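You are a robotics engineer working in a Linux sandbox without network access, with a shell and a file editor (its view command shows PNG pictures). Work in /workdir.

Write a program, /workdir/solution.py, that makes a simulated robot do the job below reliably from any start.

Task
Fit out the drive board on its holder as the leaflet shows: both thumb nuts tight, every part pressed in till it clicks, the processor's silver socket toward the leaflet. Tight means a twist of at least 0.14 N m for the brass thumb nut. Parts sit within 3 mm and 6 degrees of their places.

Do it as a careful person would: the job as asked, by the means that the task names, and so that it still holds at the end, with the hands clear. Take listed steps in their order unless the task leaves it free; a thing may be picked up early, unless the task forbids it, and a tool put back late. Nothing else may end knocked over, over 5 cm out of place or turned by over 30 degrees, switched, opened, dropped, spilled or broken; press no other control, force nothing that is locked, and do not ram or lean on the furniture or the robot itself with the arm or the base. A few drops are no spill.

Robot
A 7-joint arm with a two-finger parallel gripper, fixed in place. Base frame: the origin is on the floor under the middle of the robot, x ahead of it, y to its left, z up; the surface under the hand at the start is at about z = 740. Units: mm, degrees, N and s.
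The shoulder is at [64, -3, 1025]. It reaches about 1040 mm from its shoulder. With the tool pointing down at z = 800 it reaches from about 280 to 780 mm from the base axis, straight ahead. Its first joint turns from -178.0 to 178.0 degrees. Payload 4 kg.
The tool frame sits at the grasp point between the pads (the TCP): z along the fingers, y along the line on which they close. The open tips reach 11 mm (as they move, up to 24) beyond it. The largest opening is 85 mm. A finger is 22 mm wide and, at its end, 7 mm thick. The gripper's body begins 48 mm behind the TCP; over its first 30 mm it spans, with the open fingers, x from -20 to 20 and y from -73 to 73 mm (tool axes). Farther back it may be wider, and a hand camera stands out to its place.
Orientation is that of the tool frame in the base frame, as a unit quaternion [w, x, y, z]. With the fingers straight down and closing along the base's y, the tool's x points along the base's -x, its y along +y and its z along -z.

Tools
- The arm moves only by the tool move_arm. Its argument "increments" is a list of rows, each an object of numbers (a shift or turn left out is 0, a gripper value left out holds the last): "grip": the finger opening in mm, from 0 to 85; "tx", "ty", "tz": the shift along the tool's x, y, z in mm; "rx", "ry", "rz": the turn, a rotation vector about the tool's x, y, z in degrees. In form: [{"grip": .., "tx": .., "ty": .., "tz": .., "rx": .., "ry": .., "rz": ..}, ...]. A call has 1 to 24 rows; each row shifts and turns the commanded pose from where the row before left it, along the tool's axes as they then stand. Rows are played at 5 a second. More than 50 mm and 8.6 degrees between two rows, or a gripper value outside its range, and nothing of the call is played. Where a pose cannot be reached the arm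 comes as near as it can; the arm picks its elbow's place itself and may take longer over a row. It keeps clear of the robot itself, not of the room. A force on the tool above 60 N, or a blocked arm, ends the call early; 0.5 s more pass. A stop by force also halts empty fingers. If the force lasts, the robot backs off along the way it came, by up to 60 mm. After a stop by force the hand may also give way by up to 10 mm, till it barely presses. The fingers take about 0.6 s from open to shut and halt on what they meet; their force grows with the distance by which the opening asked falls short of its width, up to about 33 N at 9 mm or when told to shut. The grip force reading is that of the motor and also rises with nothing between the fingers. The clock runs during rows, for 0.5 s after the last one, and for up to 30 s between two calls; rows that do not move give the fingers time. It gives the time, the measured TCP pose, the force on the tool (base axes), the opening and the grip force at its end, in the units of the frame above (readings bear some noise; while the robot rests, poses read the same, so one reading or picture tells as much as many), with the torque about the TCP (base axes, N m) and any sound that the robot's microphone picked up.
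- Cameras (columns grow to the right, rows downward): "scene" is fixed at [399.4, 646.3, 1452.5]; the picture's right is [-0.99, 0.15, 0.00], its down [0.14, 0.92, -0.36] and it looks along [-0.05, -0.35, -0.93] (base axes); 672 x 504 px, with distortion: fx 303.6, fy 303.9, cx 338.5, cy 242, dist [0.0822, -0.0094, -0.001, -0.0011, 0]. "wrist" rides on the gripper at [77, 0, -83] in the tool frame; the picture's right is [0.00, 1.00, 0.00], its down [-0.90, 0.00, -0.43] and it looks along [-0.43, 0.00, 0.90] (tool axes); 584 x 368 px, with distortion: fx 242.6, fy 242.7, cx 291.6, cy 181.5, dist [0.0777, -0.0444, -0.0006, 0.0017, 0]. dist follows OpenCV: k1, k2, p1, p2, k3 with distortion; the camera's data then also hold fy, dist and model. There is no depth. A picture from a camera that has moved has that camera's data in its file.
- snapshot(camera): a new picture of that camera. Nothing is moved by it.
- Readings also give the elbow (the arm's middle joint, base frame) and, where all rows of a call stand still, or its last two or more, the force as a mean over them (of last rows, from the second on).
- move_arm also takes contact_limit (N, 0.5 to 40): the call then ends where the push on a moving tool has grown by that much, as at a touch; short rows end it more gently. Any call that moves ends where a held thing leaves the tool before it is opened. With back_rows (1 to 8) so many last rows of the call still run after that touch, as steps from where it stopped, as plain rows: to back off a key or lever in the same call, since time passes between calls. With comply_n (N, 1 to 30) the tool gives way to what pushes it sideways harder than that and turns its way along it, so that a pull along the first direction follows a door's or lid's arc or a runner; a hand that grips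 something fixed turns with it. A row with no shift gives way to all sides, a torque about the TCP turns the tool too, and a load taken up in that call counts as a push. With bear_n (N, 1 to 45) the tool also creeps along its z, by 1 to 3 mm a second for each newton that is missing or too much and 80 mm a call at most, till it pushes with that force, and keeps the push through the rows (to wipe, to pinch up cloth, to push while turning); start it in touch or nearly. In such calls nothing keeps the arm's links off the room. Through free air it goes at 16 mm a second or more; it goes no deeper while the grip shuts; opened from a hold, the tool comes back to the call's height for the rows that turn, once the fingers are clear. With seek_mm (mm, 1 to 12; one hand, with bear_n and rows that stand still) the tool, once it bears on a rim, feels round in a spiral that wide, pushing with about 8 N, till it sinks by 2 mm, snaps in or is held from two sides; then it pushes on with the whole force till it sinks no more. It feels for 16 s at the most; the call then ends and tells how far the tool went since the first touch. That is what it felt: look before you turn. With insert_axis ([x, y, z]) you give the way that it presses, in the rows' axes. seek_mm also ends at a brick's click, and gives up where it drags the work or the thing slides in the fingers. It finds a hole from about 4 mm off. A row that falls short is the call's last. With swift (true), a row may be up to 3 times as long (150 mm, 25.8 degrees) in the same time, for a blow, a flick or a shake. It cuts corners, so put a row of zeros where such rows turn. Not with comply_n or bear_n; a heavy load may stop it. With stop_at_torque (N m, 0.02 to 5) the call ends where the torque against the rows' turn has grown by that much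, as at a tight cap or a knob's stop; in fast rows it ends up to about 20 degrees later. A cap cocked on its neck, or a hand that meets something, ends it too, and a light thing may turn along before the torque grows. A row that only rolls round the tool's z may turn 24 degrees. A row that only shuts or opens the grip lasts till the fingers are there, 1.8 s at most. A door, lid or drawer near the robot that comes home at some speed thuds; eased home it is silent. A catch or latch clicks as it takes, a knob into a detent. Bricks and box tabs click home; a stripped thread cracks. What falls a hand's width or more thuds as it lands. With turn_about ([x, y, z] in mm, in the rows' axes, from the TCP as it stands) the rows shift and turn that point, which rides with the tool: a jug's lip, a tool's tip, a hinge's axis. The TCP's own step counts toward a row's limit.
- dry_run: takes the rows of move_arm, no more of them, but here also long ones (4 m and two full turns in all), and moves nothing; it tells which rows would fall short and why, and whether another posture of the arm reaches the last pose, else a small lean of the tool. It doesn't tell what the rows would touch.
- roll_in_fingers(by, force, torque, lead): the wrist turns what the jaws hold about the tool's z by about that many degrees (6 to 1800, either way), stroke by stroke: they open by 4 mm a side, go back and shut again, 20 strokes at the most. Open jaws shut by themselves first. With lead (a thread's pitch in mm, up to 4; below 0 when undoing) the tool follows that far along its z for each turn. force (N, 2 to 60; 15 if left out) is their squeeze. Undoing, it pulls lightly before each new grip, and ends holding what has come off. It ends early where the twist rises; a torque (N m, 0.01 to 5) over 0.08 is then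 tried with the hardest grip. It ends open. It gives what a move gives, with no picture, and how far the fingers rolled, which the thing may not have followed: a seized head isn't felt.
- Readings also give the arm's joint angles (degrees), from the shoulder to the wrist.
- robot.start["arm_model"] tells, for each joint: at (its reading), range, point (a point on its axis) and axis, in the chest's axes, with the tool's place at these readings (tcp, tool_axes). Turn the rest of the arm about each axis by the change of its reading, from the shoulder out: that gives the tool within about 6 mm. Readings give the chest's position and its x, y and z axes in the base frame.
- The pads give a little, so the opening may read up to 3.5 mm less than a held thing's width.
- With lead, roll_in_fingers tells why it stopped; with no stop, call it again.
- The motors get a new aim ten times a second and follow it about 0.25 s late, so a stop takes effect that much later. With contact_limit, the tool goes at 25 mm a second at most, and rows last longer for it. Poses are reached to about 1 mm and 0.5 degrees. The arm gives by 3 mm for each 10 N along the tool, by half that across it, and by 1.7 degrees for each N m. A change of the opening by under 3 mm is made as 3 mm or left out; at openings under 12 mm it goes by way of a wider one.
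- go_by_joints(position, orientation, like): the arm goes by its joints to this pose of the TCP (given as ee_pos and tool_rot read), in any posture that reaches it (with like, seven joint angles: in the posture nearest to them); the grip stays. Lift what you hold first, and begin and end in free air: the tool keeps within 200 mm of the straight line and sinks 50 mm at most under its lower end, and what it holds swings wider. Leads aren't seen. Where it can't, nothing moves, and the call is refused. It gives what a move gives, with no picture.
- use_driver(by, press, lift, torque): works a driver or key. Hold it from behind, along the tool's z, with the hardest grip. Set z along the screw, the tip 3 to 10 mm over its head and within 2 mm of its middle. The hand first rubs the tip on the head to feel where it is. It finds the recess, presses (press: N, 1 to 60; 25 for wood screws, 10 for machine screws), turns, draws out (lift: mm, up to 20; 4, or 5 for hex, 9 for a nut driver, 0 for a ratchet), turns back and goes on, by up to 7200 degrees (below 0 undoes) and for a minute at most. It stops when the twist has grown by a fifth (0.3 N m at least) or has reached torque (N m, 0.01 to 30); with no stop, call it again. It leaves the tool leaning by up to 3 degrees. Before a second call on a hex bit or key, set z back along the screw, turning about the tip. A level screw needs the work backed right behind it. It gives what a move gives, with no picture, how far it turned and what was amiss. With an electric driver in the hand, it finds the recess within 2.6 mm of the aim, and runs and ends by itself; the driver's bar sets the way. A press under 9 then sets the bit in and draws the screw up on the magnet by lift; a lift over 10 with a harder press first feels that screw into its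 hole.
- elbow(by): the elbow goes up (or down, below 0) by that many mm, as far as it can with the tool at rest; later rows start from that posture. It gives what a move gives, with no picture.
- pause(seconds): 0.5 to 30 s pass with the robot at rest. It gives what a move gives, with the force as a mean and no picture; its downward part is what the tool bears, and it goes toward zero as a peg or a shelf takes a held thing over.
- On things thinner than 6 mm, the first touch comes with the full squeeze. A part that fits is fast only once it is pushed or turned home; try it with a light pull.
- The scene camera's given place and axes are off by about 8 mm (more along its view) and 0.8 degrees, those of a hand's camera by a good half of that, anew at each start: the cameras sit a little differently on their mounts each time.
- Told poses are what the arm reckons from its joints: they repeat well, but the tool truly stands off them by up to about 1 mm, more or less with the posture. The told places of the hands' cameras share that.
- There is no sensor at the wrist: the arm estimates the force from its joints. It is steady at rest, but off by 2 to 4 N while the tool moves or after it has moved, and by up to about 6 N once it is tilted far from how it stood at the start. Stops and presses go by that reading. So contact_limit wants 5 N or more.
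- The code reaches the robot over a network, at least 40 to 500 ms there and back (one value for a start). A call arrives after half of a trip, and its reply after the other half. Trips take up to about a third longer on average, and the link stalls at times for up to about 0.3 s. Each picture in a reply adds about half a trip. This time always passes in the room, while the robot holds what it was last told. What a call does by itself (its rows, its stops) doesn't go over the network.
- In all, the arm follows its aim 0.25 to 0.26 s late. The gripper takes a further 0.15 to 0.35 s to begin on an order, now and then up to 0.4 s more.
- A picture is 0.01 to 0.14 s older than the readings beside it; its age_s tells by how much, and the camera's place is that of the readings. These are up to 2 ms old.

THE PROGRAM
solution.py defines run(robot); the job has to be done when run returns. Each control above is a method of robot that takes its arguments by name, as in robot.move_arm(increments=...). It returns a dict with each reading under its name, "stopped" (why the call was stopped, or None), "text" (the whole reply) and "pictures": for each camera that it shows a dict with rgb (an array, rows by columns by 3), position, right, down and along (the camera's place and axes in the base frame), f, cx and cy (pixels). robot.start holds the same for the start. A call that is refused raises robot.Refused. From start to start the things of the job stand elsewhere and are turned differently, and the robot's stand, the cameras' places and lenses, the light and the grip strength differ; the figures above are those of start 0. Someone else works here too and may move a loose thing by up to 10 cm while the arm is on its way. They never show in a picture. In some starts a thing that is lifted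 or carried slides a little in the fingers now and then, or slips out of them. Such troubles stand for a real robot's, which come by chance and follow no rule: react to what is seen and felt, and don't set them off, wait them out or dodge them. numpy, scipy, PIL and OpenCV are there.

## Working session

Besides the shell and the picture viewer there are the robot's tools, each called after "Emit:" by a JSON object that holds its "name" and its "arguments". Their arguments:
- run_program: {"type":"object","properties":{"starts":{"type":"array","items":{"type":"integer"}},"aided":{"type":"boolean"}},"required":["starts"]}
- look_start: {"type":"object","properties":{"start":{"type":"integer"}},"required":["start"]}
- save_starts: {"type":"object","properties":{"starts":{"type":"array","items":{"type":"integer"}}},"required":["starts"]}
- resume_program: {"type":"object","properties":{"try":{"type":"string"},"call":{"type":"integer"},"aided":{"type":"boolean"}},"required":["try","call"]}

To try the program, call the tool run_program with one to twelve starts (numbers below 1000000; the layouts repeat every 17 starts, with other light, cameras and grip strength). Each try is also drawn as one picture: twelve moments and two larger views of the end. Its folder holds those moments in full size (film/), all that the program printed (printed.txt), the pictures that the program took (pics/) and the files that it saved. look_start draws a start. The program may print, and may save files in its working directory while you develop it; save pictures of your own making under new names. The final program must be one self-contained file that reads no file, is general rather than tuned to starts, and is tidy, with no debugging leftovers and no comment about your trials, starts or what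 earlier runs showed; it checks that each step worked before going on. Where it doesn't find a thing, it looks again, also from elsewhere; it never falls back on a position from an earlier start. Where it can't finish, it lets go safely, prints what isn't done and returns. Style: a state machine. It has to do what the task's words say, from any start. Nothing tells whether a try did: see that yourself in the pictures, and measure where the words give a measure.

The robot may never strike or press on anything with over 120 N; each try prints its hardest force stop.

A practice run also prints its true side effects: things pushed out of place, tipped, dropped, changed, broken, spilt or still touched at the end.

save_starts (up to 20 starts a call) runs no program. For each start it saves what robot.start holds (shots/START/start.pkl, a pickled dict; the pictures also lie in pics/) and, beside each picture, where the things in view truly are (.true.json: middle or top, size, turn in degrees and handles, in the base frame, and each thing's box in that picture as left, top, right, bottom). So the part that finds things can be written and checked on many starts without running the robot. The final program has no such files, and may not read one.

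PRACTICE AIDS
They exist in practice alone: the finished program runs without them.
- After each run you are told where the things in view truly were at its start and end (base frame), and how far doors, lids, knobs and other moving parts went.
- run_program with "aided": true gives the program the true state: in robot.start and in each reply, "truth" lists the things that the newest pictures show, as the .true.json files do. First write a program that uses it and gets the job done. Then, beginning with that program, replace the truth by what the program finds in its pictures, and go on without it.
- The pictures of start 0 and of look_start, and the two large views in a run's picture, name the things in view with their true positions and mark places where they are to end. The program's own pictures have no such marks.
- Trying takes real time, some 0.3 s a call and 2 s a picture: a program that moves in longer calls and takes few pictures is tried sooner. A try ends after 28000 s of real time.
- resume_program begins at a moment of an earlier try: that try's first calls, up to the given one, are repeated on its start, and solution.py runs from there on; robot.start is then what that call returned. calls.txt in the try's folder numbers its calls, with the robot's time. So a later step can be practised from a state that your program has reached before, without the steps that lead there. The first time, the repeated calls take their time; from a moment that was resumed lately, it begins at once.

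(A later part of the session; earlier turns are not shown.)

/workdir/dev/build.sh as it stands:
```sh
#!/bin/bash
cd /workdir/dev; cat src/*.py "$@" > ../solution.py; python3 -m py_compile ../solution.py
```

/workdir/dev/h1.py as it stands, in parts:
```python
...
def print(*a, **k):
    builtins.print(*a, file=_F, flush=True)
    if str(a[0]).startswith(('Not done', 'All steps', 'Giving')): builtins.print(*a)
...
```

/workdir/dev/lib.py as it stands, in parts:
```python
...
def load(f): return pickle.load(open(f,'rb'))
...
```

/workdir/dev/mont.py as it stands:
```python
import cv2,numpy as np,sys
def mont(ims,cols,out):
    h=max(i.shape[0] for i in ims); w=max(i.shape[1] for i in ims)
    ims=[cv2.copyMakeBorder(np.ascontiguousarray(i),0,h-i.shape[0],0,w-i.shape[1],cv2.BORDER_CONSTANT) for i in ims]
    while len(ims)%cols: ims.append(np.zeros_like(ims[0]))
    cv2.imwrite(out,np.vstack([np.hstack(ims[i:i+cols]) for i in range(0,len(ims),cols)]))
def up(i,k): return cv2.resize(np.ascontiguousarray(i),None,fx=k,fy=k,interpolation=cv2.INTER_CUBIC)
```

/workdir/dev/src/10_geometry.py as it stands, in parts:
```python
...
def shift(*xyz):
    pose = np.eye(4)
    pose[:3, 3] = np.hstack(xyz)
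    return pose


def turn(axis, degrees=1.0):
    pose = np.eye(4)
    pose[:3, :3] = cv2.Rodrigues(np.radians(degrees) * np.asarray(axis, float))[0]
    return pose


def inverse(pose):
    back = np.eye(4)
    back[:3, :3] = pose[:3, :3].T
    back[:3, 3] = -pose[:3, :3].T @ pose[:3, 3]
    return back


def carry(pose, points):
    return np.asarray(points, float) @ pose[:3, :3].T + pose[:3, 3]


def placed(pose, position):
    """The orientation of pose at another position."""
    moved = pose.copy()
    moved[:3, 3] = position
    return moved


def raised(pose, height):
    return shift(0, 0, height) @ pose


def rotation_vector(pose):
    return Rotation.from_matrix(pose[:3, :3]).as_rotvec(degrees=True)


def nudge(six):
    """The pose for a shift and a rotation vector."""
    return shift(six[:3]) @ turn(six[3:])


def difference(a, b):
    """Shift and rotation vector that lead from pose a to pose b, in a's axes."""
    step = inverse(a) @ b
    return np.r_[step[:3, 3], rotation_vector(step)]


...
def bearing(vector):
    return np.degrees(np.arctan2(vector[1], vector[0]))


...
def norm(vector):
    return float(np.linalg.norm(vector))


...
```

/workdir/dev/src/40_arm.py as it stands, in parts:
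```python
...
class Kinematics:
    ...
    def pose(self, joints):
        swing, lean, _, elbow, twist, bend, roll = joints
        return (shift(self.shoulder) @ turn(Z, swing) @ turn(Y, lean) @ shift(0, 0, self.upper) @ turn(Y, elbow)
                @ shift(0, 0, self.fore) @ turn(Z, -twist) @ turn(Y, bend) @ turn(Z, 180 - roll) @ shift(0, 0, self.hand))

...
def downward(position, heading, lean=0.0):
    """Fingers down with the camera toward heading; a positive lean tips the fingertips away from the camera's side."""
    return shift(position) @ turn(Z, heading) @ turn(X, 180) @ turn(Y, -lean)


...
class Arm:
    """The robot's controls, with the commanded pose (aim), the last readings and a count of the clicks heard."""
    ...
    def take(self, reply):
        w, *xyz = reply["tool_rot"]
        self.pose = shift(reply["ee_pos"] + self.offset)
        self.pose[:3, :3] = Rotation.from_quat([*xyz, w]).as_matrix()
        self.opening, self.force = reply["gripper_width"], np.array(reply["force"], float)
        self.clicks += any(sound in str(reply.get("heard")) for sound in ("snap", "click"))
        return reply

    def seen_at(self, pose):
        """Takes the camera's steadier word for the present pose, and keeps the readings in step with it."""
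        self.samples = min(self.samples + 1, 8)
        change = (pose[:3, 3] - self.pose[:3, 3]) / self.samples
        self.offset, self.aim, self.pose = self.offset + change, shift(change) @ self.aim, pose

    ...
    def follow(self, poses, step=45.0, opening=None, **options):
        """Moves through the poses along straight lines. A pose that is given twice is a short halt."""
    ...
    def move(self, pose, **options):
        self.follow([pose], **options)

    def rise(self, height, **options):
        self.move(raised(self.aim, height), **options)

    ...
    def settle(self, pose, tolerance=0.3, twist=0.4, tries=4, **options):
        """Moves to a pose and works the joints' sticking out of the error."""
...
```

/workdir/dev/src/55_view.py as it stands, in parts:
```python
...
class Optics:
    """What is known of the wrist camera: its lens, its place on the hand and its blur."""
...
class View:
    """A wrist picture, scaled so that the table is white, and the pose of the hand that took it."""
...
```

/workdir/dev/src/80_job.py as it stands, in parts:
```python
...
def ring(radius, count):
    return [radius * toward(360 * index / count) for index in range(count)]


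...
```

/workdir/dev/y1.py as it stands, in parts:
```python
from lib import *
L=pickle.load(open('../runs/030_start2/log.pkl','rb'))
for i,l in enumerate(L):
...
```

```bash
cd /workdir/runs; for r in 012* 013*; do echo == $r; sed -n '/^def run/,$p' $r/solution.py; cut -c1-130 $r/printed.txt | head -44; done
```

```text
== 012_start0
def run(robot):
    a=Arm(robot); K=a.kinematics
    P=shift(445.07,322.53,746.9)@turn(Z,-6.66)
    G=downward([445.0,322.5,767.8],bearing(P[:2,1]))
    hold=inverse(G)@P; print(hold)
    T=B0@shift(-66,2,8.2+0.6)@inverse(hold)
    travel(a,raised(T,40)); say(a,'over'); p=snap(a,'c3')
    a.settle(raised(T,10),tolerance=0.2); say(a,'hover'); print(difference(a.pose,raised(T,10))); p=snap(a,'c4'); print(tr(p,'proc'))
    a.move(raised(a.aim,-11),contact_limit=5); say(a,'down'); print(a.pose[2,3]-T[2,3]); p=snap(a,'c5'); print(tr(p,'proc'))
    for i in range(6):
        a.move(raised(a.aim,-2.5)); say(a,'push'); print(a.pose[2,3]-T[2,3])
        if a.force[2]>30: break
    p=snap(a,'c6'); print(tr(p,'proc'))
    a.move(raised(a.aim,a.pose[2,3]-a.aim[2,3])); a.grip(28); a.move(raised(a.aim,25)); p=snap(a,'c7'); print(tr(p,'proc'))
    a.grip(0); a.move(raised(a.aim,-25),contact_limit=5); say(a,'down'); print(a.pose[2,3]-T[2,3])
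    for i in range(9):
        a.move(raised(a.aim,-2.5)); say(a,'push'); print(a.pose[2,3]-T[2,3])
        if a.force[2]>40: break
    a.move(raised(a.aim,50)); p=snap(a,'c8'); print(tr(p,'proc'))
[[-0.    1.    0.    0.04]
 [ 1.    0.    0.    0.07]
 [ 0.    0.   -1.   20.9 ]
 [ 0.    0.    0.    1.  ]]
over t 334.3 [572.1, 262.0, 828.9] e [ 0.64 -0.23 -0.4  -0.23  0.34 -0.34] F [1.5, 2.8, -0.1] T [-0.47, 0.17, 0.06] w 18.0 33.4 []
hover t 340.8 [571.8, 261.7, 798.6] e [ 1.38 -0.26 -0.94 -0.39  0.21 -0.16] F [2.2, -0.6, -0.7] T [0.11, 0.23, 0.05] w 18.0 32.6 [
[-0.34 -0.07  0.1   0.23  0.11 -0.  ]
[([571.0, 262.0, 778.0], -90.0, 0)]
down t 342.6 [572.0, 261.8, 795.7] e [0. 0. 0. 0. 0. 0.] F [3.1, 1.1, 1.4] T [-0.16, 0.39, 0.1] w 18.0 32.6 ["stopped in row 1: th
7.200000000000159
[([572.0, 262.0, 775.0], -90.0, 0)]
push t 344.1 [572.3, 262.0, 795.7] e [ 0.29 -0.19 -2.5   0.    0.    0.  ] F [1.9, 0.5, 3.9] T [-0.1, 0.28, 0.08] w 18.0 32.5 []
7.200000000000159
push t 345.1 [572.3, 262.0, 795.7] e [ 0.29 -0.18 -5.    0.11 -0.   -0.  ] F [1.3, -0.5, 8.7] T [-0.14, 0.34, 0.12] w 18.0 32.3 []
7.200000000000159
push t 346.1 [572.3, 262.0, 795.7] e [ 0.28 -0.17 -7.5   0.11 -0.   -0.  ] F [0.1, -1.0, 11.8] T [-0.16, 0.37, 0.09] w 18.0 33.2 [
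7.200000000000159
push t 347.1 [572.3, 262.0, 795.6] e [ 0.28 -0.16 -9.9   0.11 -0.   -0.  ] F [-1.4, -1.8, 16.7] T [-0.2, 0.45, 0.1] w 18.0 33.3 []
7.100000000000136
push t 348.1 [572.3, 262.0, 795.6] e [  0.28  -0.15 -12.4    0.11  -0.    -0.  ] F [-2.4, -2.4, 19.9] T [-0.21, 0.5, 0.08] w 18.0 
7.100000000000136
push t 349.1 [572.3, 262.0, 795.6] e [  0.27  -0.14 -14.9    0.11   0.11   0.  ] F [-4.3, -3.3, 24.8] T [-0.24, 0.46, 0.09] w 18.0
7.100000000000136
[([572.0, 262.0, 775.0], -90.0, 0)]
[([571.0, 261.0, 772.0], -90.0, 10)]
down t 357.0 [572.0, 261.7, 803.5] e [0. 0. 0. 0. 0. 0.] F [2.6, 0.3, 0.6] T [-0.1, 0.4, -0.01] w 0.0 22.8 ["stopped in row 1: the
15.000000000000114
push t 358.0 [572.1, 261.8, 803.3] e [ 0.09 -0.09 -2.3  -0.    0.   -0.11] F [1.3, -0.3, 4.6] T [-0.12, 0.5, -0.01] w 0.0 23.2 []
14.800000000000068
push t 359.0 [572.2, 261.8, 803.2] e [ 0.18 -0.08 -4.7  -0.    0.   -0.11] F [0.5, -0.8, 7.9] T [-0.12, 0.53, 0.01] w 0.0 23.3 []
14.70000000000016
push t 360.0 [572.2, 261.8, 803.1] e [ 0.17 -0.07 -7.1   0.11  0.11 -0.11] F [0.9, -1.5, 10.6] T [-0.13, 0.57, 0.01] w 0.0 23.7 []
14.600000000000136
push t 361.0 [572.2, 261.8, 803.0] e [ 0.16 -0.06 -9.5   0.11  0.   -0.11] F [-0.7, -2.1, 15.5] T [-0.17, 0.64, 0.01] w 0.0 22.5 [
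14.500000000000114
push t 362.0 [572.0, 261.6, 802.9] e [ -0.05   0.15 -11.9    0.11   0.    -0.11] F [-1.7, -2.7, 18.8] T [-0.18, 0.69, 0.03] w 0.0 
14.400000000000091
push t 363.0 [572.1, 261.6, 802.9] e [  0.04   0.16 -14.4    0.11  -0.11  -0.12] F [-3.1, -3.6, 23.5] T [-0.18, 0.82, 0.03] w 0.0 
14.400000000000091
push t 364.0 [572.1, 261.7, 802.8] e [  0.03   0.07 -16.8    0.11  -0.11  -0.12] F [-4.2, -4.2, 26.8] T [-0.19, 0.83, 0.02] w 0.0 
14.300000000000068
push t 365.0 [572.2, 261.7, 802.8] e [  0.12   0.08 -19.3    0.11  -0.11  -0.12] F [-5.1, -4.7, 29.9] T [-0.23, 0.9, 0.03] w 0.0 2
14.300000000000068
push t 366.0 [572.2, 261.7, 802.7] e [  0.11   0.09 -21.7    0.23  -0.11  -0.12] F [-6.6, -5.6, 34.9] T [-0.23, 1.0, 0.04] w 0.0 2
== 013_start0
def run(robot):
    a=Arm(robot); K=a.kinematics
    z0=a.pose[2,3]-7.2
    a.play([{}]*3,bear_n=25,seek_mm=2); say(a,'seek'); print(a.pose[2,3]-z0)
    p=snap(a,'c6'); print(tr(p,'proc'))
    a.aim=a.pose; a.grip(28); say(a,'open'); a.move(raised(a.aim,35)); say(a,'up'); p=snap(a,'c7'); print(tr(p,'proc'))
    a.grip(0); a.move(raised(a.aim,-35),contact_limit=5); say(a,'down'); print(a.pose[2,3]-z0)
    for i in range(9):
        a.move(raised(a.aim,-2.5)); say(a,'push'); print(a.pose[2,3]-z0)
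        if a.force[2]>40: break
    a.move(raised(a.aim,50),opening=50); p=snap(a,'c8'); print(tr(p,'proc'))
seek t 360.0 [573.9, 261.0, 791.1] e [ 1.91  0.78  4.7  -0.   -1.14 -0.58] F [0.3, 1.5, 9.2] T [-0.14, 0.25, -0.29] w 18.0 32.9 ['
2.5000000000001137
[([573.0, 261.0, 771.0], -90.0, 2)]
open t 362.3 [573.8, 261.0, 791.1] e [-0.1  -0.    0.    0.11  0.23 -0.  ] F [1.9, 1.0, 1.6] T [-0.16, 0.17, 0.0] w 27.9 0.1 ['mea
up t 363.3 [574.0, 258.4, 820.5] e [ 0.2   2.58  5.61  0.24 -0.23  0.46] F [3.6, -1.1, -0.8] T [0.25, 0.48, 0.0] w 27.9 0.0 []
[([573.0, 261.0, 771.0], -90.0, 1)]
down t 367.2 [574.1, 258.5, 800.3] e [0. 0. 0. 0. 0. 0.] F [1.4, 0.4, -0.6] T [0.09, 0.06, -0.01] w 0.0 22.8 ["stopped in row 1: t
11.700000000000045
push t 368.2 [574.2, 258.6, 800.2] e [ 0.03 -0.1  -2.4   0.11  0.11 -0.  ] F [0.2, -0.3, 3.8] T [0.05, 0.13, -0.01] w 0.0 23.6 []
11.600000000000136
push t 369.2 [574.3, 258.6, 800.1] e [ 0.06 -0.09 -4.8   0.11  0.11 -0.  ] F [-1.0, -1.1, 7.0] T [0.06, 0.17, 0.0] w 0.0 23.5 []
11.500000000000114
push t 370.2 [574.3, 258.8, 799.1] e [ 0.01 -0.29 -6.3   0.11  0.11 -0.  ] F [-1.9, -1.9, 9.4] T [0.07, 0.21, -0.04] w 0.0 22.9 []
10.500000000000114
push t 371.2 [574.4, 258.4, 798.2] e [ 0.06  0.12 -7.91  0.11  0.23 -0.  ] F [-3.1, -1.8, 12.4] T [-0.05, 0.21, -0.02] w 0.0 22.8 
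9.600000000000136
push t 372.2 [574.3, 258.4, 798.0] e [ -0.11   0.12 -10.2    0.11   0.23  -0.  ] F [-3.7, -2.6, 15.7] T [-0.01, 0.26, -0.03] w 0.0
9.400000000000091
push t 373.2 [574.3, 258.4, 797.9] e [ -0.18   0.13 -12.6    0.11   0.23  -0.  ] F [-5.5, -3.6, 20.5] T [-0.02, 0.29, -0.02] w 0.0
9.300000000000068
push t 374.3 [574.3, 258.4, 797.8] e [ -0.25   0.13 -15.     0.11   0.23  -0.  ] F [-6.5, -4.1, 23.7] T [-0.03, 0.33, -0.01] w 0.0
9.200000000000045
push t 375.2 [574.3, 258.4, 797.8] e [ -0.33   0.13 -17.5    0.11   0.34  -0.  ] F [-7.7, -4.7, 27.1] T [-0.04, 0.38, -0.01] w 0.0
9.200000000000045
push t 376.2 [574.4, 258.5, 797.7] e [ -0.3    0.04 -19.9    0.11   0.34  -0.  ] F [-9.4, -5.6, 31.9] T [-0.09, 0.39, 0.0] w 0.0 2
9.100000000000136
[([574.0, 261.0, 769.0], -90.0, 0)]
```

```bash
cd /workdir/dev; cat > y2.py <<'E'
from lib import *
L=pickle.load(open('../runs/031_start2/log.pkl','rb'))
l=L[27]
pickle.dump(dict(hold=l['hold'],board=l['board'],goal=l['goal']),open('/tmp/s.pkl','wb'))
print(repr(l['hold']),repr(l['goal']))
im=cv2.imread('../runs/031_start2/v027.png'); cv2.imwrite('a.png',cv2.resize(im[60:330,160:430],None,fx=4,fy=4,interpolation=cv2.INTER_CUBIC))
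E
OMP_NUM_THREADS=1 python3 y2.py
cat > x4.py <<'E'

np.set_printoptions(suppress=True, precision=2, linewidth=170)
def run(robot):
    a=Arm(robot); z0=a.pose[2,3]-8.13
    base=placed(downward(np.zeros(3), np.round((bearing(a.pose[:3,0])+0.1)/90)*90-0.1), (*a.pose[:2,3],z0))
    print(a.pose, difference(base,a.pose))
    def say(n,r=None):
        d=inverse(base)@a.pose; print(n, a.pose[:3,3]-base[:3,3], rotation_vector(d), a.force, r or '')
    def up():
        a.aim=a.aim; a.move(raised(base,10)); 
    def down(dx,dy,z=2.5):
        a.move(shift(dx,dy,9)@base); a.move(shift(dx,dy,z)@base,step=3.5)
    for dx in (0,1,2,3,1.5):
        down(dx,0); say('down %s'%dx)
        c=a.aim
        a.follow([shift(o)@c for o in ring(1.2,8)]+[c]); say('  circle')
        a.follow([c@turn(Z,y) for y in (1,1.5,0.5,-0.5,-1.5,-1,0)]); say('  yaw')
        a.follow([c@turn(X,y) for y in (1,2,0,-1,-2,0)]); say('  pitch')
        up()
    down(1,0,6); r=robot.move_arm(increments=[{}]*3,bear_n=12,seek_mm=2); a.take(r); a.aim=a.pose; say('seek',r['text'][-400:])
    c=a.aim
    for d in (shift(2,0,0),shift(-2,0,0),shift(0,2,0),shift(0,-2,0)):
        a.move(d@c); say('  side')
    for y in (-2,2):
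        a.move(c@turn(Z,y)); say('  twist')
E
./build.sh x4.py
```

```text
array([[-0.  , -1.  , -0.  , -0.29],
       [-1.  ,  0.  ,  0.  ,  0.  ],
       [-0.  ,  0.  , -1.  , 20.94],
       [ 0.  ,  0.  ,  0.  ,  1.  ]]) array([[ -0.01,   1.  ,   0.  , 622.38],
       [ -1.  ,  -0.01,   0.  , 260.81],
       [  0.  ,   0.  ,   1.  , 767.8 ],
       [  0.  ,   0.  ,   0.  ,   1.  ]])
```

Emit:
{"name": "resume_program", "arguments": {"try": "runs/031_start2", "call": 140, "aided": true}}

```text
start 2: the program ran to its end; ended at 287 s after 39 calls; force stops 0; side effects: db cpu is still touched; picture: runs/032_start2/film.png
truly, at the start (base frame, mm): green drive board middle [533.0, 477.0, 754.0], turned 106.0 degrees; brass thumb nut middle [504.0, 206.0, 747.0], turned -150.0 degrees; brass thumb nut middle [647.0, 382.0, 747.0], turned -108.0 degrees; blue processor module middle [542.0, 44.0, 747.0], turned 89.0 degrees; red motor driver middle [715.0, 171.0, 747.0], turned 86.0 degrees; purple motor driver middle [749.0, 12.0, 747.0], turned -121.0 degrees; white motor driver middle [506.0, 282.0, 747.0], turned -129.0 degrees; orange relay middle [418.0, 16.0, 748.0], turned -49.0 degrees; round buzzer middle [390.0, 207.0, 749.0], turned -133.0 degrees; yellow fuse middle [607.0, -90.0, 742.0], turned 59.0 degrees; green terminal block middle [589.0, -35.0, 746.0], turned 101.0 degrees; green terminal block middle [762.0, 206.0, 746.0], turned 147.0 degrees; grey speed knob middle [796.0, 354.0, 748.0], turned -119.0 degrees; small gripper middle [565.0, -155.0, 801.0], turned -90.0 degrees; wooden gripper stand middle [565.0, -155.0, 786.0], turned -90.0 degrees; grey fuse stand middle [740.0, 120.0, 744.0], turned -90.0 degrees
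truly, at the end (base frame, mm): green drive board middle [619.0, 196.0, 772.0], turned -90.0 degrees; brass thumb nut middle [504.0, 206.0, 747.0], turned -150.0 degrees; brass thumb nut middle [647.0, 382.0, 747.0], turned -108.0 degrees; blue processor module middle [622.0, 262.0, 772.0], turned -91.0 degrees; purple motor driver middle [749.0, 12.0, 747.0], turned -121.0 degrees; white motor driver middle [506.0, 282.0, 747.0], turned -129.0 degrees; orange relay middle [418.0, 16.0, 748.0], turned -49.0 degrees; round buzzer middle [390.0, 207.0, 749.0], turned -133.0 degrees; yellow fuse middle [607.0, -90.0, 742.0], turned 59.0 degrees; green terminal block middle [589.0, -35.0, 746.0], turned 101.0 degrees; grey speed knob middle [796.0, 354.0, 748.0], turned -119.0 degrees; grey fuse stand middle [740.0, 120.0, 744.0], turned -90.0 degrees; board leaflet middle [929.0, 195.0, 873.0], turned -90.0 degrees; small gripper middle [565.0, -155.0, 801.0], turned -90.0 degrees; wooden gripper stand middle [565.0, -155.0, 786.0], turned -90.0 degrees; servo controller middle [655.0, -155.0, 751.0], turned -90.0 degrees
truly, parts that move: flat brown box lid flap turns from 90 (shut) to 0 (open) degrees: 0 at the start, 0 to 0 on the way, 0 at the end
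[[ -1.     0.01   0.   620.6 ]
 [  0.01   1.    -0.   261.7 ]
 [ -0.     0.    -1.   796.9 ]
 [  0.     0.     0.     1.  ]] [ 0.    0.   -8.13 -0.   -0.23  0.36]
down 0 [0.7  0.6  6.13] [ 0.34  0.23 -0.21] [-2.5 -0.7  4.9] 
  circle [1.5  0.4  6.03] [ 0.23  0.11 -0.21] [-0.9  0.4  4.5] 
  yaw [1.2  0.6  5.73] [ 0.23 -0.   -0.1 ] [-0.4  0.5  4. ] 
  pitch [1.2  0.4  5.93] [-0.11  0.34 -0.1 ] [0.2 0.5 3.6] 
down 1 [2.1  0.5  6.83] [-0.11  0.11  0.01] [-1.  -0.2  3.3] 
  circle [2.3  0.3  6.23] [-0.11  0.23  0.01] [-1.9  0.   3.3] 
  yaw [2.1  0.4  5.93] [ 0.11 -0.   -0.33] [-1.5  0.   4.3] 
  pitch [2.1  0.2  5.83] [-0.11  0.23  0.13] [-1.9 -1.8  4.8] 
down 2 [3.2  0.3  6.83] [-0.11  0.11  0.13] [-3.  -0.9  5.5] 
  circle [3.5  0.3  6.83] [-0.11  0.    0.24] [-2.3 -0.9  5.2] 
  yaw [3.4  0.5  6.83] [ 0.11  0.11 -0.1 ] [ 0.4 -0.9  5. ] 
  pitch [3.7  0.4  6.83] [ 0.   -0.    0.13] [-0.1  0.3  3.8] 
down 3 [4.3  0.6  6.93] [0.11 0.23 0.13] [-1.4 -0.4  4.8] 
  circle [4.7  0.3  6.93] [0.   0.11 0.24] [-1.  -0.4  5.2] 
  yaw [4.8  0.3  6.93] [ 0.    0.11 -0.33] [-0.3 -1.   4.4] 
  pitch [4.7  0.3  6.93] [-0.11  0.   -0.21] [-1.2 -0.2  3.8] 
down 1.5 [3.1  0.4  6.83] [-0.11  0.   -0.21] [-0.7 -0.9  4.4] 
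  circle [3.5  0.1  6.73] [-0.23  0.   -0.21] [-0.4  0.4  4.7] 
  yaw [3.5  0.   6.73] [-0.11  0.   -0.33] [-1.7 -0.1  5.3] 
  pitch [3.3  0.   6.73] [-0.   -0.11  0.01] [-1.7 -0.5  5.8] 
seek [-0.5   1.2   3.03] [ 0.8  -0.23  0.7 ] [-2.7 -3.1  9.5]  [-1.06, -1.6, 7.95]
torque: [-0.31, 0.0, 0.38]
gripper_width: 18.0
grip_force: 45.0
joint angles: [12.0, 60.1, -31.2, 63.5, 30.9, 64.2, 135.6]
elbow: [417.0, 69.0, 1236.9]
joints allow a turn about the tool's z of: [360.0, -50.0]
the tool went since the first touch: [-3.1, 0.4, -3.6]
chest position: [-0.1, -0.2, 1024.7]
chest axes: [[1.0, 0.0, 0.0002], [0.0, 1.0, 0.0002], [-0.0002, -0.0002, 1.0]]
  side [0.7  1.1  3.13] [ 0.92 -0.34  0.36] [-4.3 -2.7  8.8] 
  side [-0.5   1.1   3.13] [ 0.92 -0.57  0.24] [ 1.5 -1.2  7.3] 
  side [-0.3   1.2   3.13] [ 1.15 -0.34  0.24] [-3.8 -4.3 10.2] 
  side [-0.3   1.1   3.13] [ 0.92 -0.46  0.13] [-1.3 -0.3  8.9] 
  twist [-0.1   1.    3.13] [ 0.8  -0.23 -1.13] [-2.9 -3.3 10.1] 
  twist [0.   1.1  3.03] [ 1.03 -0.34  1.05] [-3.  -4.1  9.2]
```

View /workdir/dev/a.png

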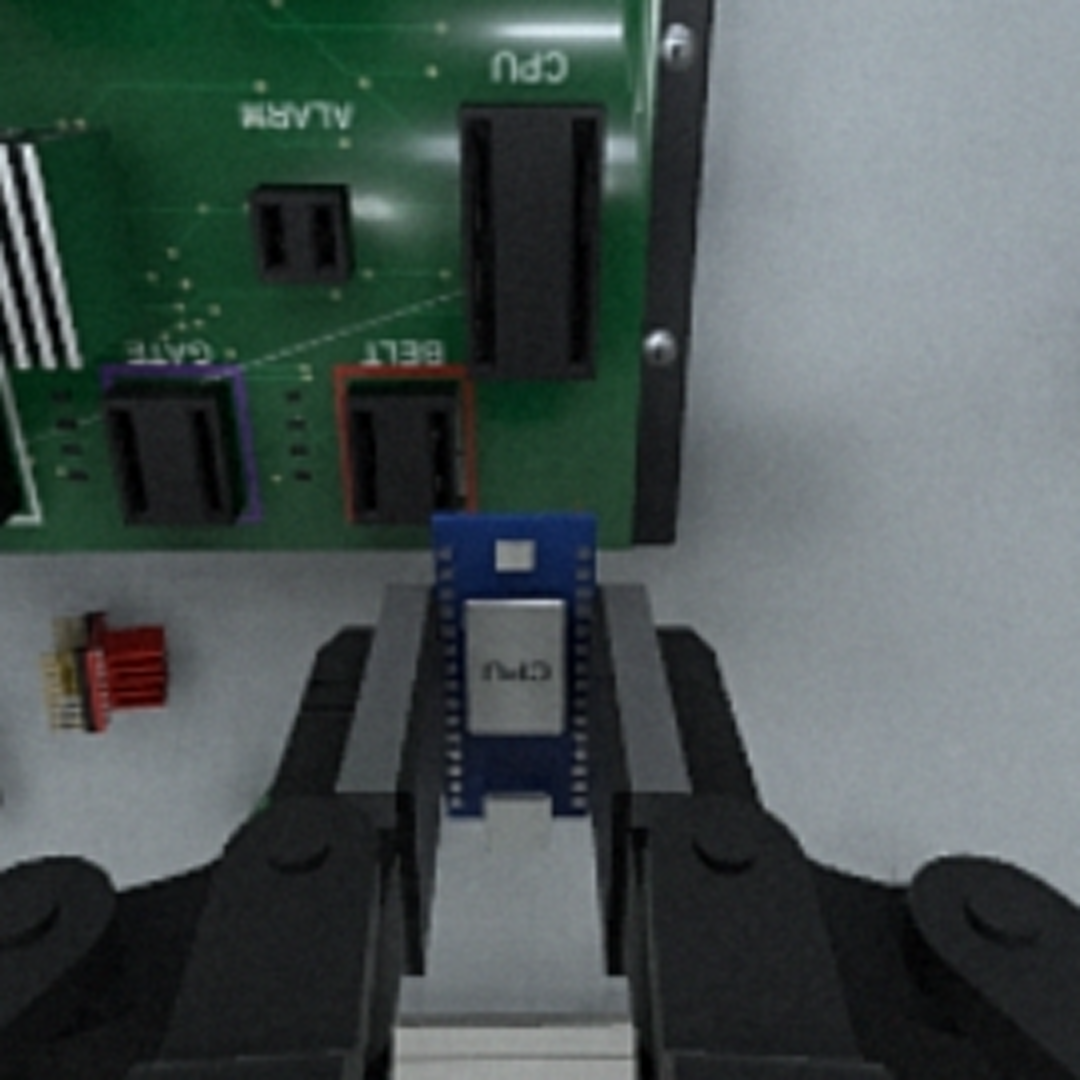

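```bash
cd /workdir; awk '$2>620 && $2<655' runs/030_start2/calls.txt | tr '\n' '|'; cd dev; cat > y2.py <<'E'
from lib import *
L=pickle.load(open('../runs/030_start2/log.pkl','rb'))
l=L[33]; print(l['t']); print(repr((l['goal']@inverse(l['hold'])).round(4).tolist()))
E
OMP_NUM_THREADS=1 python3 y2.py
```

```text
177 621.0 s move_arm|178 621.8 s move_arm|179 627.4 s move_arm|180 630.0 s move_arm|181 630.0 s snapshot|182 632.1 s move_arm|183 632.9 s move_arm|184 633.6 s move_arm|185 634.9 s move_arm|186 635.6 s move_arm|187 636.4 s move_arm|188 637.2 s move_arm|189 638.0 s move_arm|190 638.8 s move_arm|191 639.6 s move_arm|192 640.6 s move_arm|193 641.4 s move_arm|194 642.2 s move_arm|195 643.0 s move_arm|196 643.8 s move_arm|197 644.6 s move_arm|198 645.4 s move_arm|199 646.4 s move_arm|200 647.1 s move_arm|201 647.9 s move_arm|202 648.7 s move_arm|203 649.5 s move_arm|204 650.7 s move_arm|205 651.5 s move_arm|206 652.3 s move_arm|207 653.1 s move_arm|208 653.9 s move_arm|209 654.7 s move_arm|630.0
[[-1.0, 0.0022, 0.0053, 621.9753], [0.0022, 1.0, 0.0002, 261.0184], [-0.0053, 0.0002, -1.0, 788.0379], [0.0, 0.0, 0.0, 1.0]]
```

```bash
cd /workdir/dev; cat > x4.py <<'E'

np.set_printoptions(suppress=True, precision=2, linewidth=170)
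def run(robot):
    a=Arm(robot)
    base=np.array([[-1.0, 0.0022, 0.0053, 621.9753], [0.0022, 1.0, 0.0002, 261.0184], [-0.0053, 0.0002, -1.0, 788.0379], [0.0, 0.0, 0.0, 1.0]])
    base[:3,:3]=Rotation.from_matrix(base[:3,:3]).as_matrix()
    def say(n,r=None):
        d=inverse(base)@a.pose; print(n, a.pose[:3,3]-base[:3,3], rotation_vector(d), a.force, r or '')
    a.move(raised(base,20))
    def seek(n,f=10):
        t=a.take(robot.pause(seconds=0.5))['t']
        r=robot.move_arm(increments=[{}]*3,bear_n=f,seek_mm=2); a.take(r); a.aim=a.pose; say(n,(round(r['t']-t,1),r['stopped'],[l[-20:] for l in r['text'].split('\n') if 'first touch' in l]))
    def out():
        a.move(raised(a.aim,10)); a.move(raised(base,14))
    for dx,dy,yaw in ((0,0,0),(1.5,0,0),(-1.5,1,0),(0,-2,0),(0,0,0.8),(0,0,-0.8)):
        a.settle(shift(dx,dy,8.5)@base@turn(Z,yaw),0.3,0.3,2); say('hover %s %s %s'%(dx,dy,yaw))
        seek('  seek')
        if dx==0 and dy==0 and yaw==0:
            c=a.aim
            for d in (shift(2,0,0),shift(-2,0,0),shift(0,2,0),shift(0,-2,0)):
                a.move(d@c); say('  side')
            for y in (-2,2):
                a.move(c@turn(Z,y)); say('  twist')
            a.move(c)
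        out()
    for dx in (-2.4,-1.8,-1.2,-0.6,0):
        a.move(shift(dx,0,9)@base); a.move(shift(dx,0,2)@base,step=3.5); say('down %s'%dx)
        a.move(raised(base,14))
E
./build.sh x4.py
```

```text
(no output)
```

Emit:
{"name": "resume_program", "arguments": {"try": "runs/030_start2", "call": 181, "aided": true}}

```text
start 2: the program ran to its end; ended at 775 s after 65 calls; force stops 0; side effects: db cpu is still touched; picture: runs/033_start2/film.png
truly, at the start (base frame, mm): green drive board middle [533.0, 477.0, 754.0], turned 106.0 degrees; brass thumb nut middle [504.0, 206.0, 747.0], turned -150.0 degrees; brass thumb nut middle [647.0, 382.0, 747.0], turned -108.0 degrees; blue processor module middle [542.0, 44.0, 747.0], turned 89.0 degrees; red motor driver middle [715.0, 171.0, 747.0], turned 86.0 degrees; purple motor driver middle [749.0, 12.0, 747.0], turned -121.0 degrees; white motor driver middle [506.0, 282.0, 747.0], turned -129.0 degrees; orange relay middle [418.0, 16.0, 748.0], turned -49.0 degrees; round buzzer middle [390.0, 207.0, 749.0], turned -133.0 degrees; yellow fuse middle [607.0, -90.0, 742.0], turned 59.0 degrees; green terminal block middle [589.0, -35.0, 746.0], turned 101.0 degrees; green terminal block middle [762.0, 206.0, 746.0], turned 147.0 degrees; grey speed knob middle [796.0, 354.0, 748.0], turned -119.0 degrees; small gripper middle [565.0, -155.0, 801.0], turned -90.0 degrees; wooden gripper stand middle [565.0, -155.0, 786.0], turned -90.0 degrees; grey fuse stand middle [740.0, 120.0, 744.0], turned -90.0 degrees
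truly, at the end (base frame, mm): green drive board middle [620.0, 196.0, 772.0], turned -90.0 degrees; brass thumb nut middle [671.0, 119.0, 767.0], turned -53.0 degrees; brass thumb nut middle [569.0, 271.0, 767.0], turned 165.0 degrees; blue processor module middle [624.0, 257.0, 779.0], turned -90.0 degrees; purple motor driver middle [749.0, 12.0, 747.0], turned -121.0 degrees; white motor driver middle [506.0, 282.0, 747.0], turned -129.0 degrees; orange relay middle [418.0, 16.0, 748.0], turned -49.0 degrees; round buzzer middle [390.0, 207.0, 749.0], turned -133.0 degrees; yellow fuse middle [607.0, -90.0, 742.0], turned 59.0 degrees; green terminal block middle [589.0, -35.0, 746.0], turned 101.0 degrees; grey speed knob middle [796.0, 354.0, 748.0], turned -119.0 degrees; grey fuse stand middle [740.0, 120.0, 744.0], turned -90.0 degrees; board leaflet middle [929.0, 195.0, 873.0], turned -90.0 degrees; small gripper middle [565.0, -155.0, 801.0], turned -90.0 degrees; wooden gripper stand middle [565.0, -155.0, 786.0], turned -90.0 degrees; servo controller middle [655.0, -155.0, 751.0], turned -90.0 degrees
truly, parts that move: flat brown box lid flap turns from 90 (shut) to 0 (open) degrees: 0 at the start, 0 to 0 on the way, 0 at the end
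hover 0 0 0 [-0.38 -0.92  7.46] [ 0.01  0.07 -0.13] [-1.2 -0.1  0. ] 
  seek [-1.88  0.88  4.06] [-0.45 -1.41  0.1 ] [-1.  -0.1  0.3] (7.9, 'stopped in row 3: it sank and bears again, or is held from two sides; the commanded pose is now the measured one', [': [-2.2, -0.1, -2.1]'])
  side [-1.78  0.88  4.06] [-0.33 -1.07  0.1 ] [-4.  -0.1  1.4] 
  side [-1.98  0.88  4.06] [-0.33 -1.64  0.22] [ 1.3  0.6 -0.7] 
  side [-1.88  0.98  4.06] [-0.22 -1.41  0.1 ] [-0.5 -2.4  0.9] 
  side [-1.98  0.78  4.16] [-0.56 -1.53  0.1 ] [ 0.6  2.3 -0.4] 
  twist [-1.78  0.88  4.26] [-0.34 -1.53 -1.04] [-1.2  0.8  0.9] 
  twist [-1.88  0.88  4.36] [-0.22 -1.53  1.13] [-0.5 -0.9  0.6] 
hover 1.5 0 0 [1.62 0.08 8.06] [0.24 0.42 0.1 ] [-1.3 -0.1 -0.7] 
  seek [-1.38  1.08  4.06] [-0.11 -0.38 -1.16] [0.1 6.3 7.1] (17.4, None, ['h: [-3.7, 0.5, -2.5]'])
hover -1.5 1 0 [-2.88  0.58  6.16] [ 0.24  0.3  -0.24] [-1.   0.3  3.5] 
  seek [-0.98  0.68  3.86] [-0.79 -0.04 -1.27] [-0.7  0.9  1.2] (14.0, 'stopped in row 3: it sank and bears again, or is held from two sides; the commanded pose is now the measured one', ['h: [1.1, -0.4, -1.7]'])
hover 0 -2 0 [ 0.12 -1.52  8.56] [ 0.13 -0.04 -0.24] [-0.2  0.4  1. ] 
  seek [-0.68  1.18  3.76] [ 0.13 -0.04 -0.36] [-2.4 -3.   7.9] (17.4, None, ['h: [-0.8, 3.3, -2.6]'])
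hover 0 0 0.8 [-0.98  1.08  6.46] [-0.1  -0.04  1.02] [0.  3.1 0. ] 
  seek [-1.68  1.38  3.86] [ 0.24 -1.53 -0.59] [-0.1 -2.   7.1] (17.2, None, ['h: [-1.6, 0.2, -1.5]'])
hover 0 0 -0.8 [-1.68  1.08  6.46] [ 0.01 -0.04 -0.58] [-2.8  2.9  1.9] 
  seek [-0.48  1.18  3.76] [-0.21  0.07  1.25] [-4.3  5.5  6.8] (17.2, None, [': [-0.1, -0.1, -1.2]'])
down -2.4 [-0.88 -3.32  6.06] [0.36 0.07 0.22] [-3.3 -1.7 12.8] 
down -1.8 [-0.58 -3.52  6.26] [0.36 0.07 0.22] [-4.1 -2.  13.5] 
down -1.2 [ 0.42 -3.62  6.16] [0.36 0.07 0.22] [-4.5 -2.2 12.6] 
down -0.6 [ 0.72 -3.52  5.86] [0.24 0.07 0.33] [-3.9 -2.  13.1] 
down 0 [ 1.12 -3.52  5.86] [0.24 0.07 0.22] [-4.2 -2.4 13.5]
```

```bash
cd /workdir/dev; cat > x4.py <<'E'

np.set_printoptions(suppress=True, precision=1, linewidth=170)
def run(robot):
    a=Arm(robot)
    p=robot.start['pictures']['wrist']; a.seen_at(View(p,Optics(p)).hand); print('offset',a.offset)
    base=np.array([[-1.0, 0.0022, 0.0053, 621.9753], [0.0022, 1.0, 0.0002, 261.0184], [-0.0053, 0.0002, -1.0, 788.0379], [0.0, 0.0, 0.0, 1.0]])
    base[:3,:3]=Rotation.from_matrix(base[:3,:3]).as_matrix()
    def at(): return carry(a.pose,(0,0,25))-carry(base,(0,0,25))
    a.move(raised(base,20))
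    for depth in (3,1):
      for dx,dy in ((0,0),(0.7,0.5),(-1.2,-0.5),(-0.5,0.8),(0.5,-0.8)):
        a.settle(shift(dx,dy,9)@base,0.3,0.4,2); s='%s %s %s h%s'%(depth,dx,dy,at()[:2])
        a.rise(depth-9,step=3); s+=' d%s %.0fN'%(at(),a.force[2]); c=a.aim
        for r in (2,3.5):
          for d in (Y,X):
            if at()[2]<4.6: break
            a.follow([shift(d*r*k)@c for k in (0.5,1,0.5,0,-0.5,-1,-0.5,0)]); s+=' | %s'%at()
        print(s)
        a.move(raised(a.aim,10))
E
./build.sh x4.py
```

```text
(no output)
```

Emit:
{"name": "resume_program", "arguments": {"try": "runs/030_start2", "call": 181}}

```text
start 2: the program ran to its end; ended at 763 s after 90 calls; force stops 0; side effects: db cpu is still touched; picture: runs/034_start2/film.png
truly, at the start (base frame, mm): green drive board middle [533.0, 477.0, 754.0], turned 106.0 degrees; brass thumb nut middle [504.0, 206.0, 747.0], turned -150.0 degrees; brass thumb nut middle [647.0, 382.0, 747.0], turned -108.0 degrees; blue processor module middle [542.0, 44.0, 747.0], turned 89.0 degrees; red motor driver middle [715.0, 171.0, 747.0], turned 86.0 degrees; purple motor driver middle [749.0, 12.0, 747.0], turned -121.0 degrees; white motor driver middle [506.0, 282.0, 747.0], turned -129.0 degrees; orange relay middle [418.0, 16.0, 748.0], turned -49.0 degrees; round buzzer middle [390.0, 207.0, 749.0], turned -133.0 degrees; yellow fuse middle [607.0, -90.0, 742.0], turned 59.0 degrees; green terminal block middle [589.0, -35.0, 746.0], turned 101.0 degrees; green terminal block middle [762.0, 206.0, 746.0], turned 147.0 degrees; grey speed knob middle [796.0, 354.0, 748.0], turned -119.0 degrees; small gripper middle [565.0, -155.0, 801.0], turned -90.0 degrees; wooden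 gripper stand middle [565.0, -155.0, 786.0], turned -90.0 degrees; grey fuse stand middle [740.0, 120.0, 744.0], turned -90.0 degrees
truly, at the end (base frame, mm): green drive board middle [620.0, 196.0, 772.0], turned -90.0 degrees; brass thumb nut middle [671.0, 119.0, 767.0], turned -53.0 degrees; brass thumb nut middle [569.0, 271.0, 767.0], turned 165.0 degrees; blue processor module middle [624.0, 260.0, 780.0], turned -90.0 degrees; purple motor driver middle [749.0, 12.0, 747.0], turned -121.0 degrees; white motor driver middle [506.0, 282.0, 747.0], turned -129.0 degrees; orange relay middle [418.0, 16.0, 748.0], turned -49.0 degrees; round buzzer middle [390.0, 207.0, 749.0], turned -133.0 degrees; yellow fuse middle [607.0, -90.0, 742.0], turned 59.0 degrees; green terminal block middle [589.0, -35.0, 746.0], turned 101.0 degrees; grey speed knob middle [796.0, 354.0, 748.0], turned -119.0 degrees; grey fuse stand middle [740.0, 120.0, 744.0], turned -90.0 degrees; board leaflet middle [929.0, 195.0, 873.0], turned -90.0 degrees; small gripper middle [565.0, -155.0, 801.0], turned -90.0 degrees; wooden gripper stand middle [565.0, -155.0, 786.0], turned -90.0 degrees; servo controller middle [655.0, -155.0, 751.0], turned -90.0 degrees
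offset [ 0.5 -0.9  0. ]
3 0 0 h[-0.1 -0.2] d[0.7 0.  5.9] 5N | [0.6 0.  5.8] | [-0.1  0.1  5.6] | [-0.   0.1  5.5] | [-1.   0.2  5.7]
3 0.7 0.5 h[0.9 1. ] d[1.3 0.6 6.5] 4N | [1.2 0.6 6.5] | [0.2 0.4 5.5] | [0.1 0.4 5.6] | [0.1 0.4 5.6]
3 -1.2 -0.5 h[-1.2  0.1] d[-0.8  0.2  5.9] 4N | [-0.6  0.2  5.6] | [-0.2  0.2  5.4] | [-0.3  0.2  5.4] | [-1.1  0.3  5.6]
3 -0.5 0.8 h[-0.6  0.4] d[0.4 0.1 5.8] 4N | [0.4 0.2 5.8] | [-0.   0.2  5.6] | [-0.   0.1  5.6] | [-0.9  0.3  5.3]
3 0.5 -0.8 h[ 0.5 -0.7] d[0.8 0.2 6.1] 5N | [0.8 0.2 6.1] | [0.6 0.2 5.9] | [0.5 0.2 5.9] | [0.3 0.2 5.7]
1 0 0 h[0.3 0.1] d[0.6 0.2 5.9] 8N | [0.6 0.2 5.8] | [0.2 0.2 5.4] | [0.2 0.3 5.4] | [-0.4  0.2  5.1]
1 0.7 0.5 h[0.9 0.3] d[1.6 1.5 6.7] 9N | [2.1 2.  6.7] | [1.3 1.7 6.7] | [1.7 1.2 6.7] | [0.2 0.4 5.6]
1 -1.2 -0.5 h[-1.4 -0.1] d[-0.6  0.4  5.1] 7N | [-0.5  0.4  4.9] | [-0.5  0.4  4.9] | [-0.5  0.4  4.8] | [-0.5  0.4  4.7]
1 -0.5 0.8 h[-0.3  0.2] d[0.  0.  5.4] 8N | [0.  0.  5.4] | [0.  0.  5.4] | [0.  0.  5.4] | [-0.4  0.   5.1]
1 0.5 -0.8 h[ 0.3 -1.2] d[ 1.7 -0.8  6.5] 8N | [ 1.8 -0.5  6.5] | [ 1.8 -0.2  6.3] | [ 1.6 -0.2  6.3] | [-0.1 -0.   5.1]
```

```bash
cd /workdir/dev; cat > x4.py <<'E'

np.set_printoptions(suppress=True, precision=1, linewidth=170)
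def run(robot):
    a=Arm(robot)
    p=robot.start['pictures']['wrist']; a.seen_at(View(p,Optics(p)).hand)
    base=np.array([[-1.0, 0.0022, 0.0053, 621.9753], [0.0022, 1.0, 0.0002, 261.0184], [-0.0053, 0.0002, -1.0, 788.0379], [0.0, 0.0, 0.0, 1.0]])
    base[:3,:3]=Rotation.from_matrix(base[:3,:3]).as_matrix()
    def at(): return np.r_[carry(a.pose,(0,0,25))-carry(base,(0,0,25)),difference(base,a.pose)[5]]
    a.move(raised(base,20))
    for dx,dy,yaw in ((-0.45,0.15,0),(0,0,0),(-0.45,0.15,0.5),(0.7,0.5,0),(-1.3,-0.5,-0.5),(-0.5,0.9,0.5),(0.5,-0.8,-0.5),(1.2,0,0)):
        tgt=shift(dx,dy,8.5)@base@turn(Z,yaw); aim=tgt; s='%s %s %s'%(dx,dy,yaw)
        for i in range(4):
            a.follow([raised(aim,7),raised(aim,7),raised(aim,3),aim]); e=difference(a.pose,tgt); s+=' h%s'%(at()[[0,1,3]]-(dx,dy,yaw))
            if norm(e[:2])<0.25 and norm(e[3:])<0.3: break
            aim=aim@nudge(0.8*e)
        print(s); s='     '
        a.rise(-6.5,step=3); s+=' d%s %.0fN'%(at(),a.force[2])
        a.rise(-3); s+=' %s %.0fN'%(at(),a.force[2]); c=a.aim
        for r in (2,3.5):
            if at()[2]<3.6: break
            k=np.arange(1,24); w=np.minimum(1,np.minimum(k,23-k)/2)
            a.follow([shift(r*u*np.sin(j*2*np.pi/9),0.6*r*u*np.sin(j*2*np.pi/6.5),0)@c@turn(Z,1.5*u*np.sin(j*2*np.pi/4.6)) for j,u in zip(k,w)]); s+=' | %s %.0fN'%(at(),a.force[2])
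        print(s)
        a.move(raised(a.aim,14))
E
./build.sh x4.py
```

```text
(no output)
```

Emit:
{"name": "resume_program", "arguments": {"try": "runs/030_start2", "call": 181}}

```text
start 2: the program ran to its end; ended at 782 s after 73 calls; force stops 0; side effects: db cpu is still touched; picture: runs/035_start2/film.png
truly, at the start (base frame, mm): green drive board middle [533.0, 477.0, 754.0], turned 106.0 degrees; brass thumb nut middle [504.0, 206.0, 747.0], turned -150.0 degrees; brass thumb nut middle [647.0, 382.0, 747.0], turned -108.0 degrees; blue processor module middle [542.0, 44.0, 747.0], turned 89.0 degrees; red motor driver middle [715.0, 171.0, 747.0], turned 86.0 degrees; purple motor driver middle [749.0, 12.0, 747.0], turned -121.0 degrees; white motor driver middle [506.0, 282.0, 747.0], turned -129.0 degrees; orange relay middle [418.0, 16.0, 748.0], turned -49.0 degrees; round buzzer middle [390.0, 207.0, 749.0], turned -133.0 degrees; yellow fuse middle [607.0, -90.0, 742.0], turned 59.0 degrees; green terminal block middle [589.0, -35.0, 746.0], turned 101.0 degrees; green terminal block middle [762.0, 206.0, 746.0], turned 147.0 degrees; grey speed knob middle [796.0, 354.0, 748.0], turned -119.0 degrees; small gripper middle [565.0, -155.0, 801.0], turned -90.0 degrees; wooden gripper stand middle [565.0, -155.0, 786.0], turned -90.0 degrees; grey fuse stand middle [740.0, 120.0, 744.0], turned -90.0 degrees
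truly, at the end (base frame, mm): green drive board middle [620.0, 196.0, 772.0], turned -90.0 degrees; brass thumb nut middle [671.0, 119.0, 767.0], turned -53.0 degrees; brass thumb nut middle [569.0, 271.0, 767.0], turned 165.0 degrees; blue processor module middle [623.0, 261.0, 782.0], turned -90.0 degrees; purple motor driver middle [749.0, 12.0, 747.0], turned -121.0 degrees; white motor driver middle [506.0, 282.0, 747.0], turned -129.0 degrees; orange relay middle [418.0, 16.0, 748.0], turned -49.0 degrees; round buzzer middle [390.0, 207.0, 749.0], turned -133.0 degrees; yellow fuse middle [607.0, -90.0, 742.0], turned 59.0 degrees; green terminal block middle [589.0, -35.0, 746.0], turned 101.0 degrees; grey speed knob middle [796.0, 354.0, 748.0], turned -119.0 degrees; grey fuse stand middle [740.0, 120.0, 744.0], turned -90.0 degrees; board leaflet middle [929.0, 195.0, 873.0], turned -90.0 degrees; small gripper middle [565.0, -155.0, 801.0], turned -90.0 degrees; wooden gripper stand middle [565.0, -155.0, 786.0], turned -90.0 degrees; servo controller middle [655.0, -155.0, 751.0], turned -90.0 degrees
-0.45 0.15 0 h[-0.1 -0.2 -0.1] h[-0.  -0.3 -0. ] h[-0.   0.3 -0.1] h[-0.1  0.1 -0.1]
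      d[ 0.3  0.2  5.6 -0. ] 6N [ 0.3  0.2  5.6 -0. ] 11N | [-0.4  0.3  4.   0.1] 8N | [-0.4  0.3  3.7  0.1] 7N
0 0 0 h[ 0.1 -0.6 -0.4] h[ 0.2 -0.6  0.2] h[ 0.4 -0.   0.2] h[ 0.1  0.9 -0.4]
      d[ 0.4  0.1  5.9 -0.4] 6N [ 0.5  0.1  5.8 -0.2] 11N | [-0.3  0.5  4.1 -0.2] 9N | [-0.4  0.5  3.7 -0.2] 8N
-0.45 0.15 0.5 h[-0.1 -0.8 -0.4] h[ 0.3 -0.1  0.2] h[0.2 0.3 0.2] h[ 0.2 -0.1 -0.2]
      d[0.4 0.2 5.7 0.3] 7N [0.4 0.3 5.6 0.2] 13N | [-0.2 -0.   4.1  0.1] 9N | [-0.1 -0.   3.7  0.3] 8N
0.7 0.5 0 h[ 0.4 -0.8 -0.1] h[ 0.5 -0.  -0.1] h[-0.5 -0.4 -0.1] h[ 0.3  0.4 -0.1]
      d[ 1.5  1.   6.5 -0.1] 7N [ 1.5  1.   6.5 -0.1] 11N | [ 3.5  2.2  6.7 -0. ] 7N | [ 4.6  0.6  6.3 -0. ] 9N
-1.3 -0.5 -0.5 h[ 0.7 -0.9  0. ] h[ 0.2 -0.6 -0.5] h[0.1 0.1 0. ] h[-0.5  0.1  0. ]
      d[-1.3 -0.1  5.7 -0.5] 6N [-0.6  0.4  4.6 -0.5] 10N | [-0.4  0.2  3.8 -0.6] 6N | [-0.5  0.2  3.8 -0.5] 7N
-0.5 0.9 0.5 h[ 1.  -1.3 -0.3] h[ 0.  -0.6  0.2] h[ 0.3  0.1 -0.4] h[-0.5 -0.1  0.2]
      d[0.1 0.1 5.7 0.7] 6N [0.1 0.1 5.7 0.7] 10N | [-0.3  0.2  4.8  0.6] 11N | [-0.3  0.3  3.6  0.6] 8N
0.5 -0.8 -0.5 h[ 0.9 -1.8 -0.3] h[ 0.2 -0.3 -0.3] h[ 0.2 -0.1  0.1] h[-0.1 -0.6  0.1]
      d[ 0.7  0.1  5.9 -0.4] 5N [ 0.8  0.1  5.8 -0.2] 10N | [-0.1  0.2  5.  -0.6] 9N | [-0.1  0.2  3.6 -0.5] 7N
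1.2 0 0 h[ 1.1 -1.4 -0.5] h[ 0.6 -0.4  0.1] h[ 0.7 -0.4  0.1] h[-0.9 -0.2  0.1]
      d[0.6 0.3 5.8 0.1] 5N [0.6 0.4 5.7 0.1] 10N | [-0.1  0.2  4.9 -0.4] 10N | [-0.2  0.4  3.5 -0.4] 9N
```

```bash
cd /workdir; sed -n '44,62p' runs/031_start4/calls.txt | tr '\n' '|'; cd dev; cat > x5.py <<'E'

np.set_printoptions(suppress=True, precision=1, linewidth=170)
def run(robot):
    print(robot.start['text'])
    r=robot.move_arm(increments=[{'tz':-10}]); print(r['text'])
    r=robot.move_arm(increments=[{'tx':40}]*8); print(r['text'])
    r=robot.move_arm(increments=[{'tx':-40}]*14); print(r['text'])
    r=robot.move_arm(increments=[{'tx':40}]); print(r['text'][:100])
E
./build.sh x5.py
```

```text
44 103.0 s move_arm|45 103.2 s snapshot|46 110.8 s move_arm|47 110.9 s snapshot|48 113.1 s move_arm|49 113.3 s snapshot|50 115.6 s move_arm|51 117.3 s move_arm|52 118.1 s move_arm|53 119.0 s move_arm|54 119.9 s move_arm|55 120.8 s move_arm|56 122.3 s move_arm|57 123.7 s move_arm|58 128.6 s move_arm|59 128.8 s snapshot|60 132.5 s move_arm|61 138.1 s move_arm|62 140.0 s move_arm|
```

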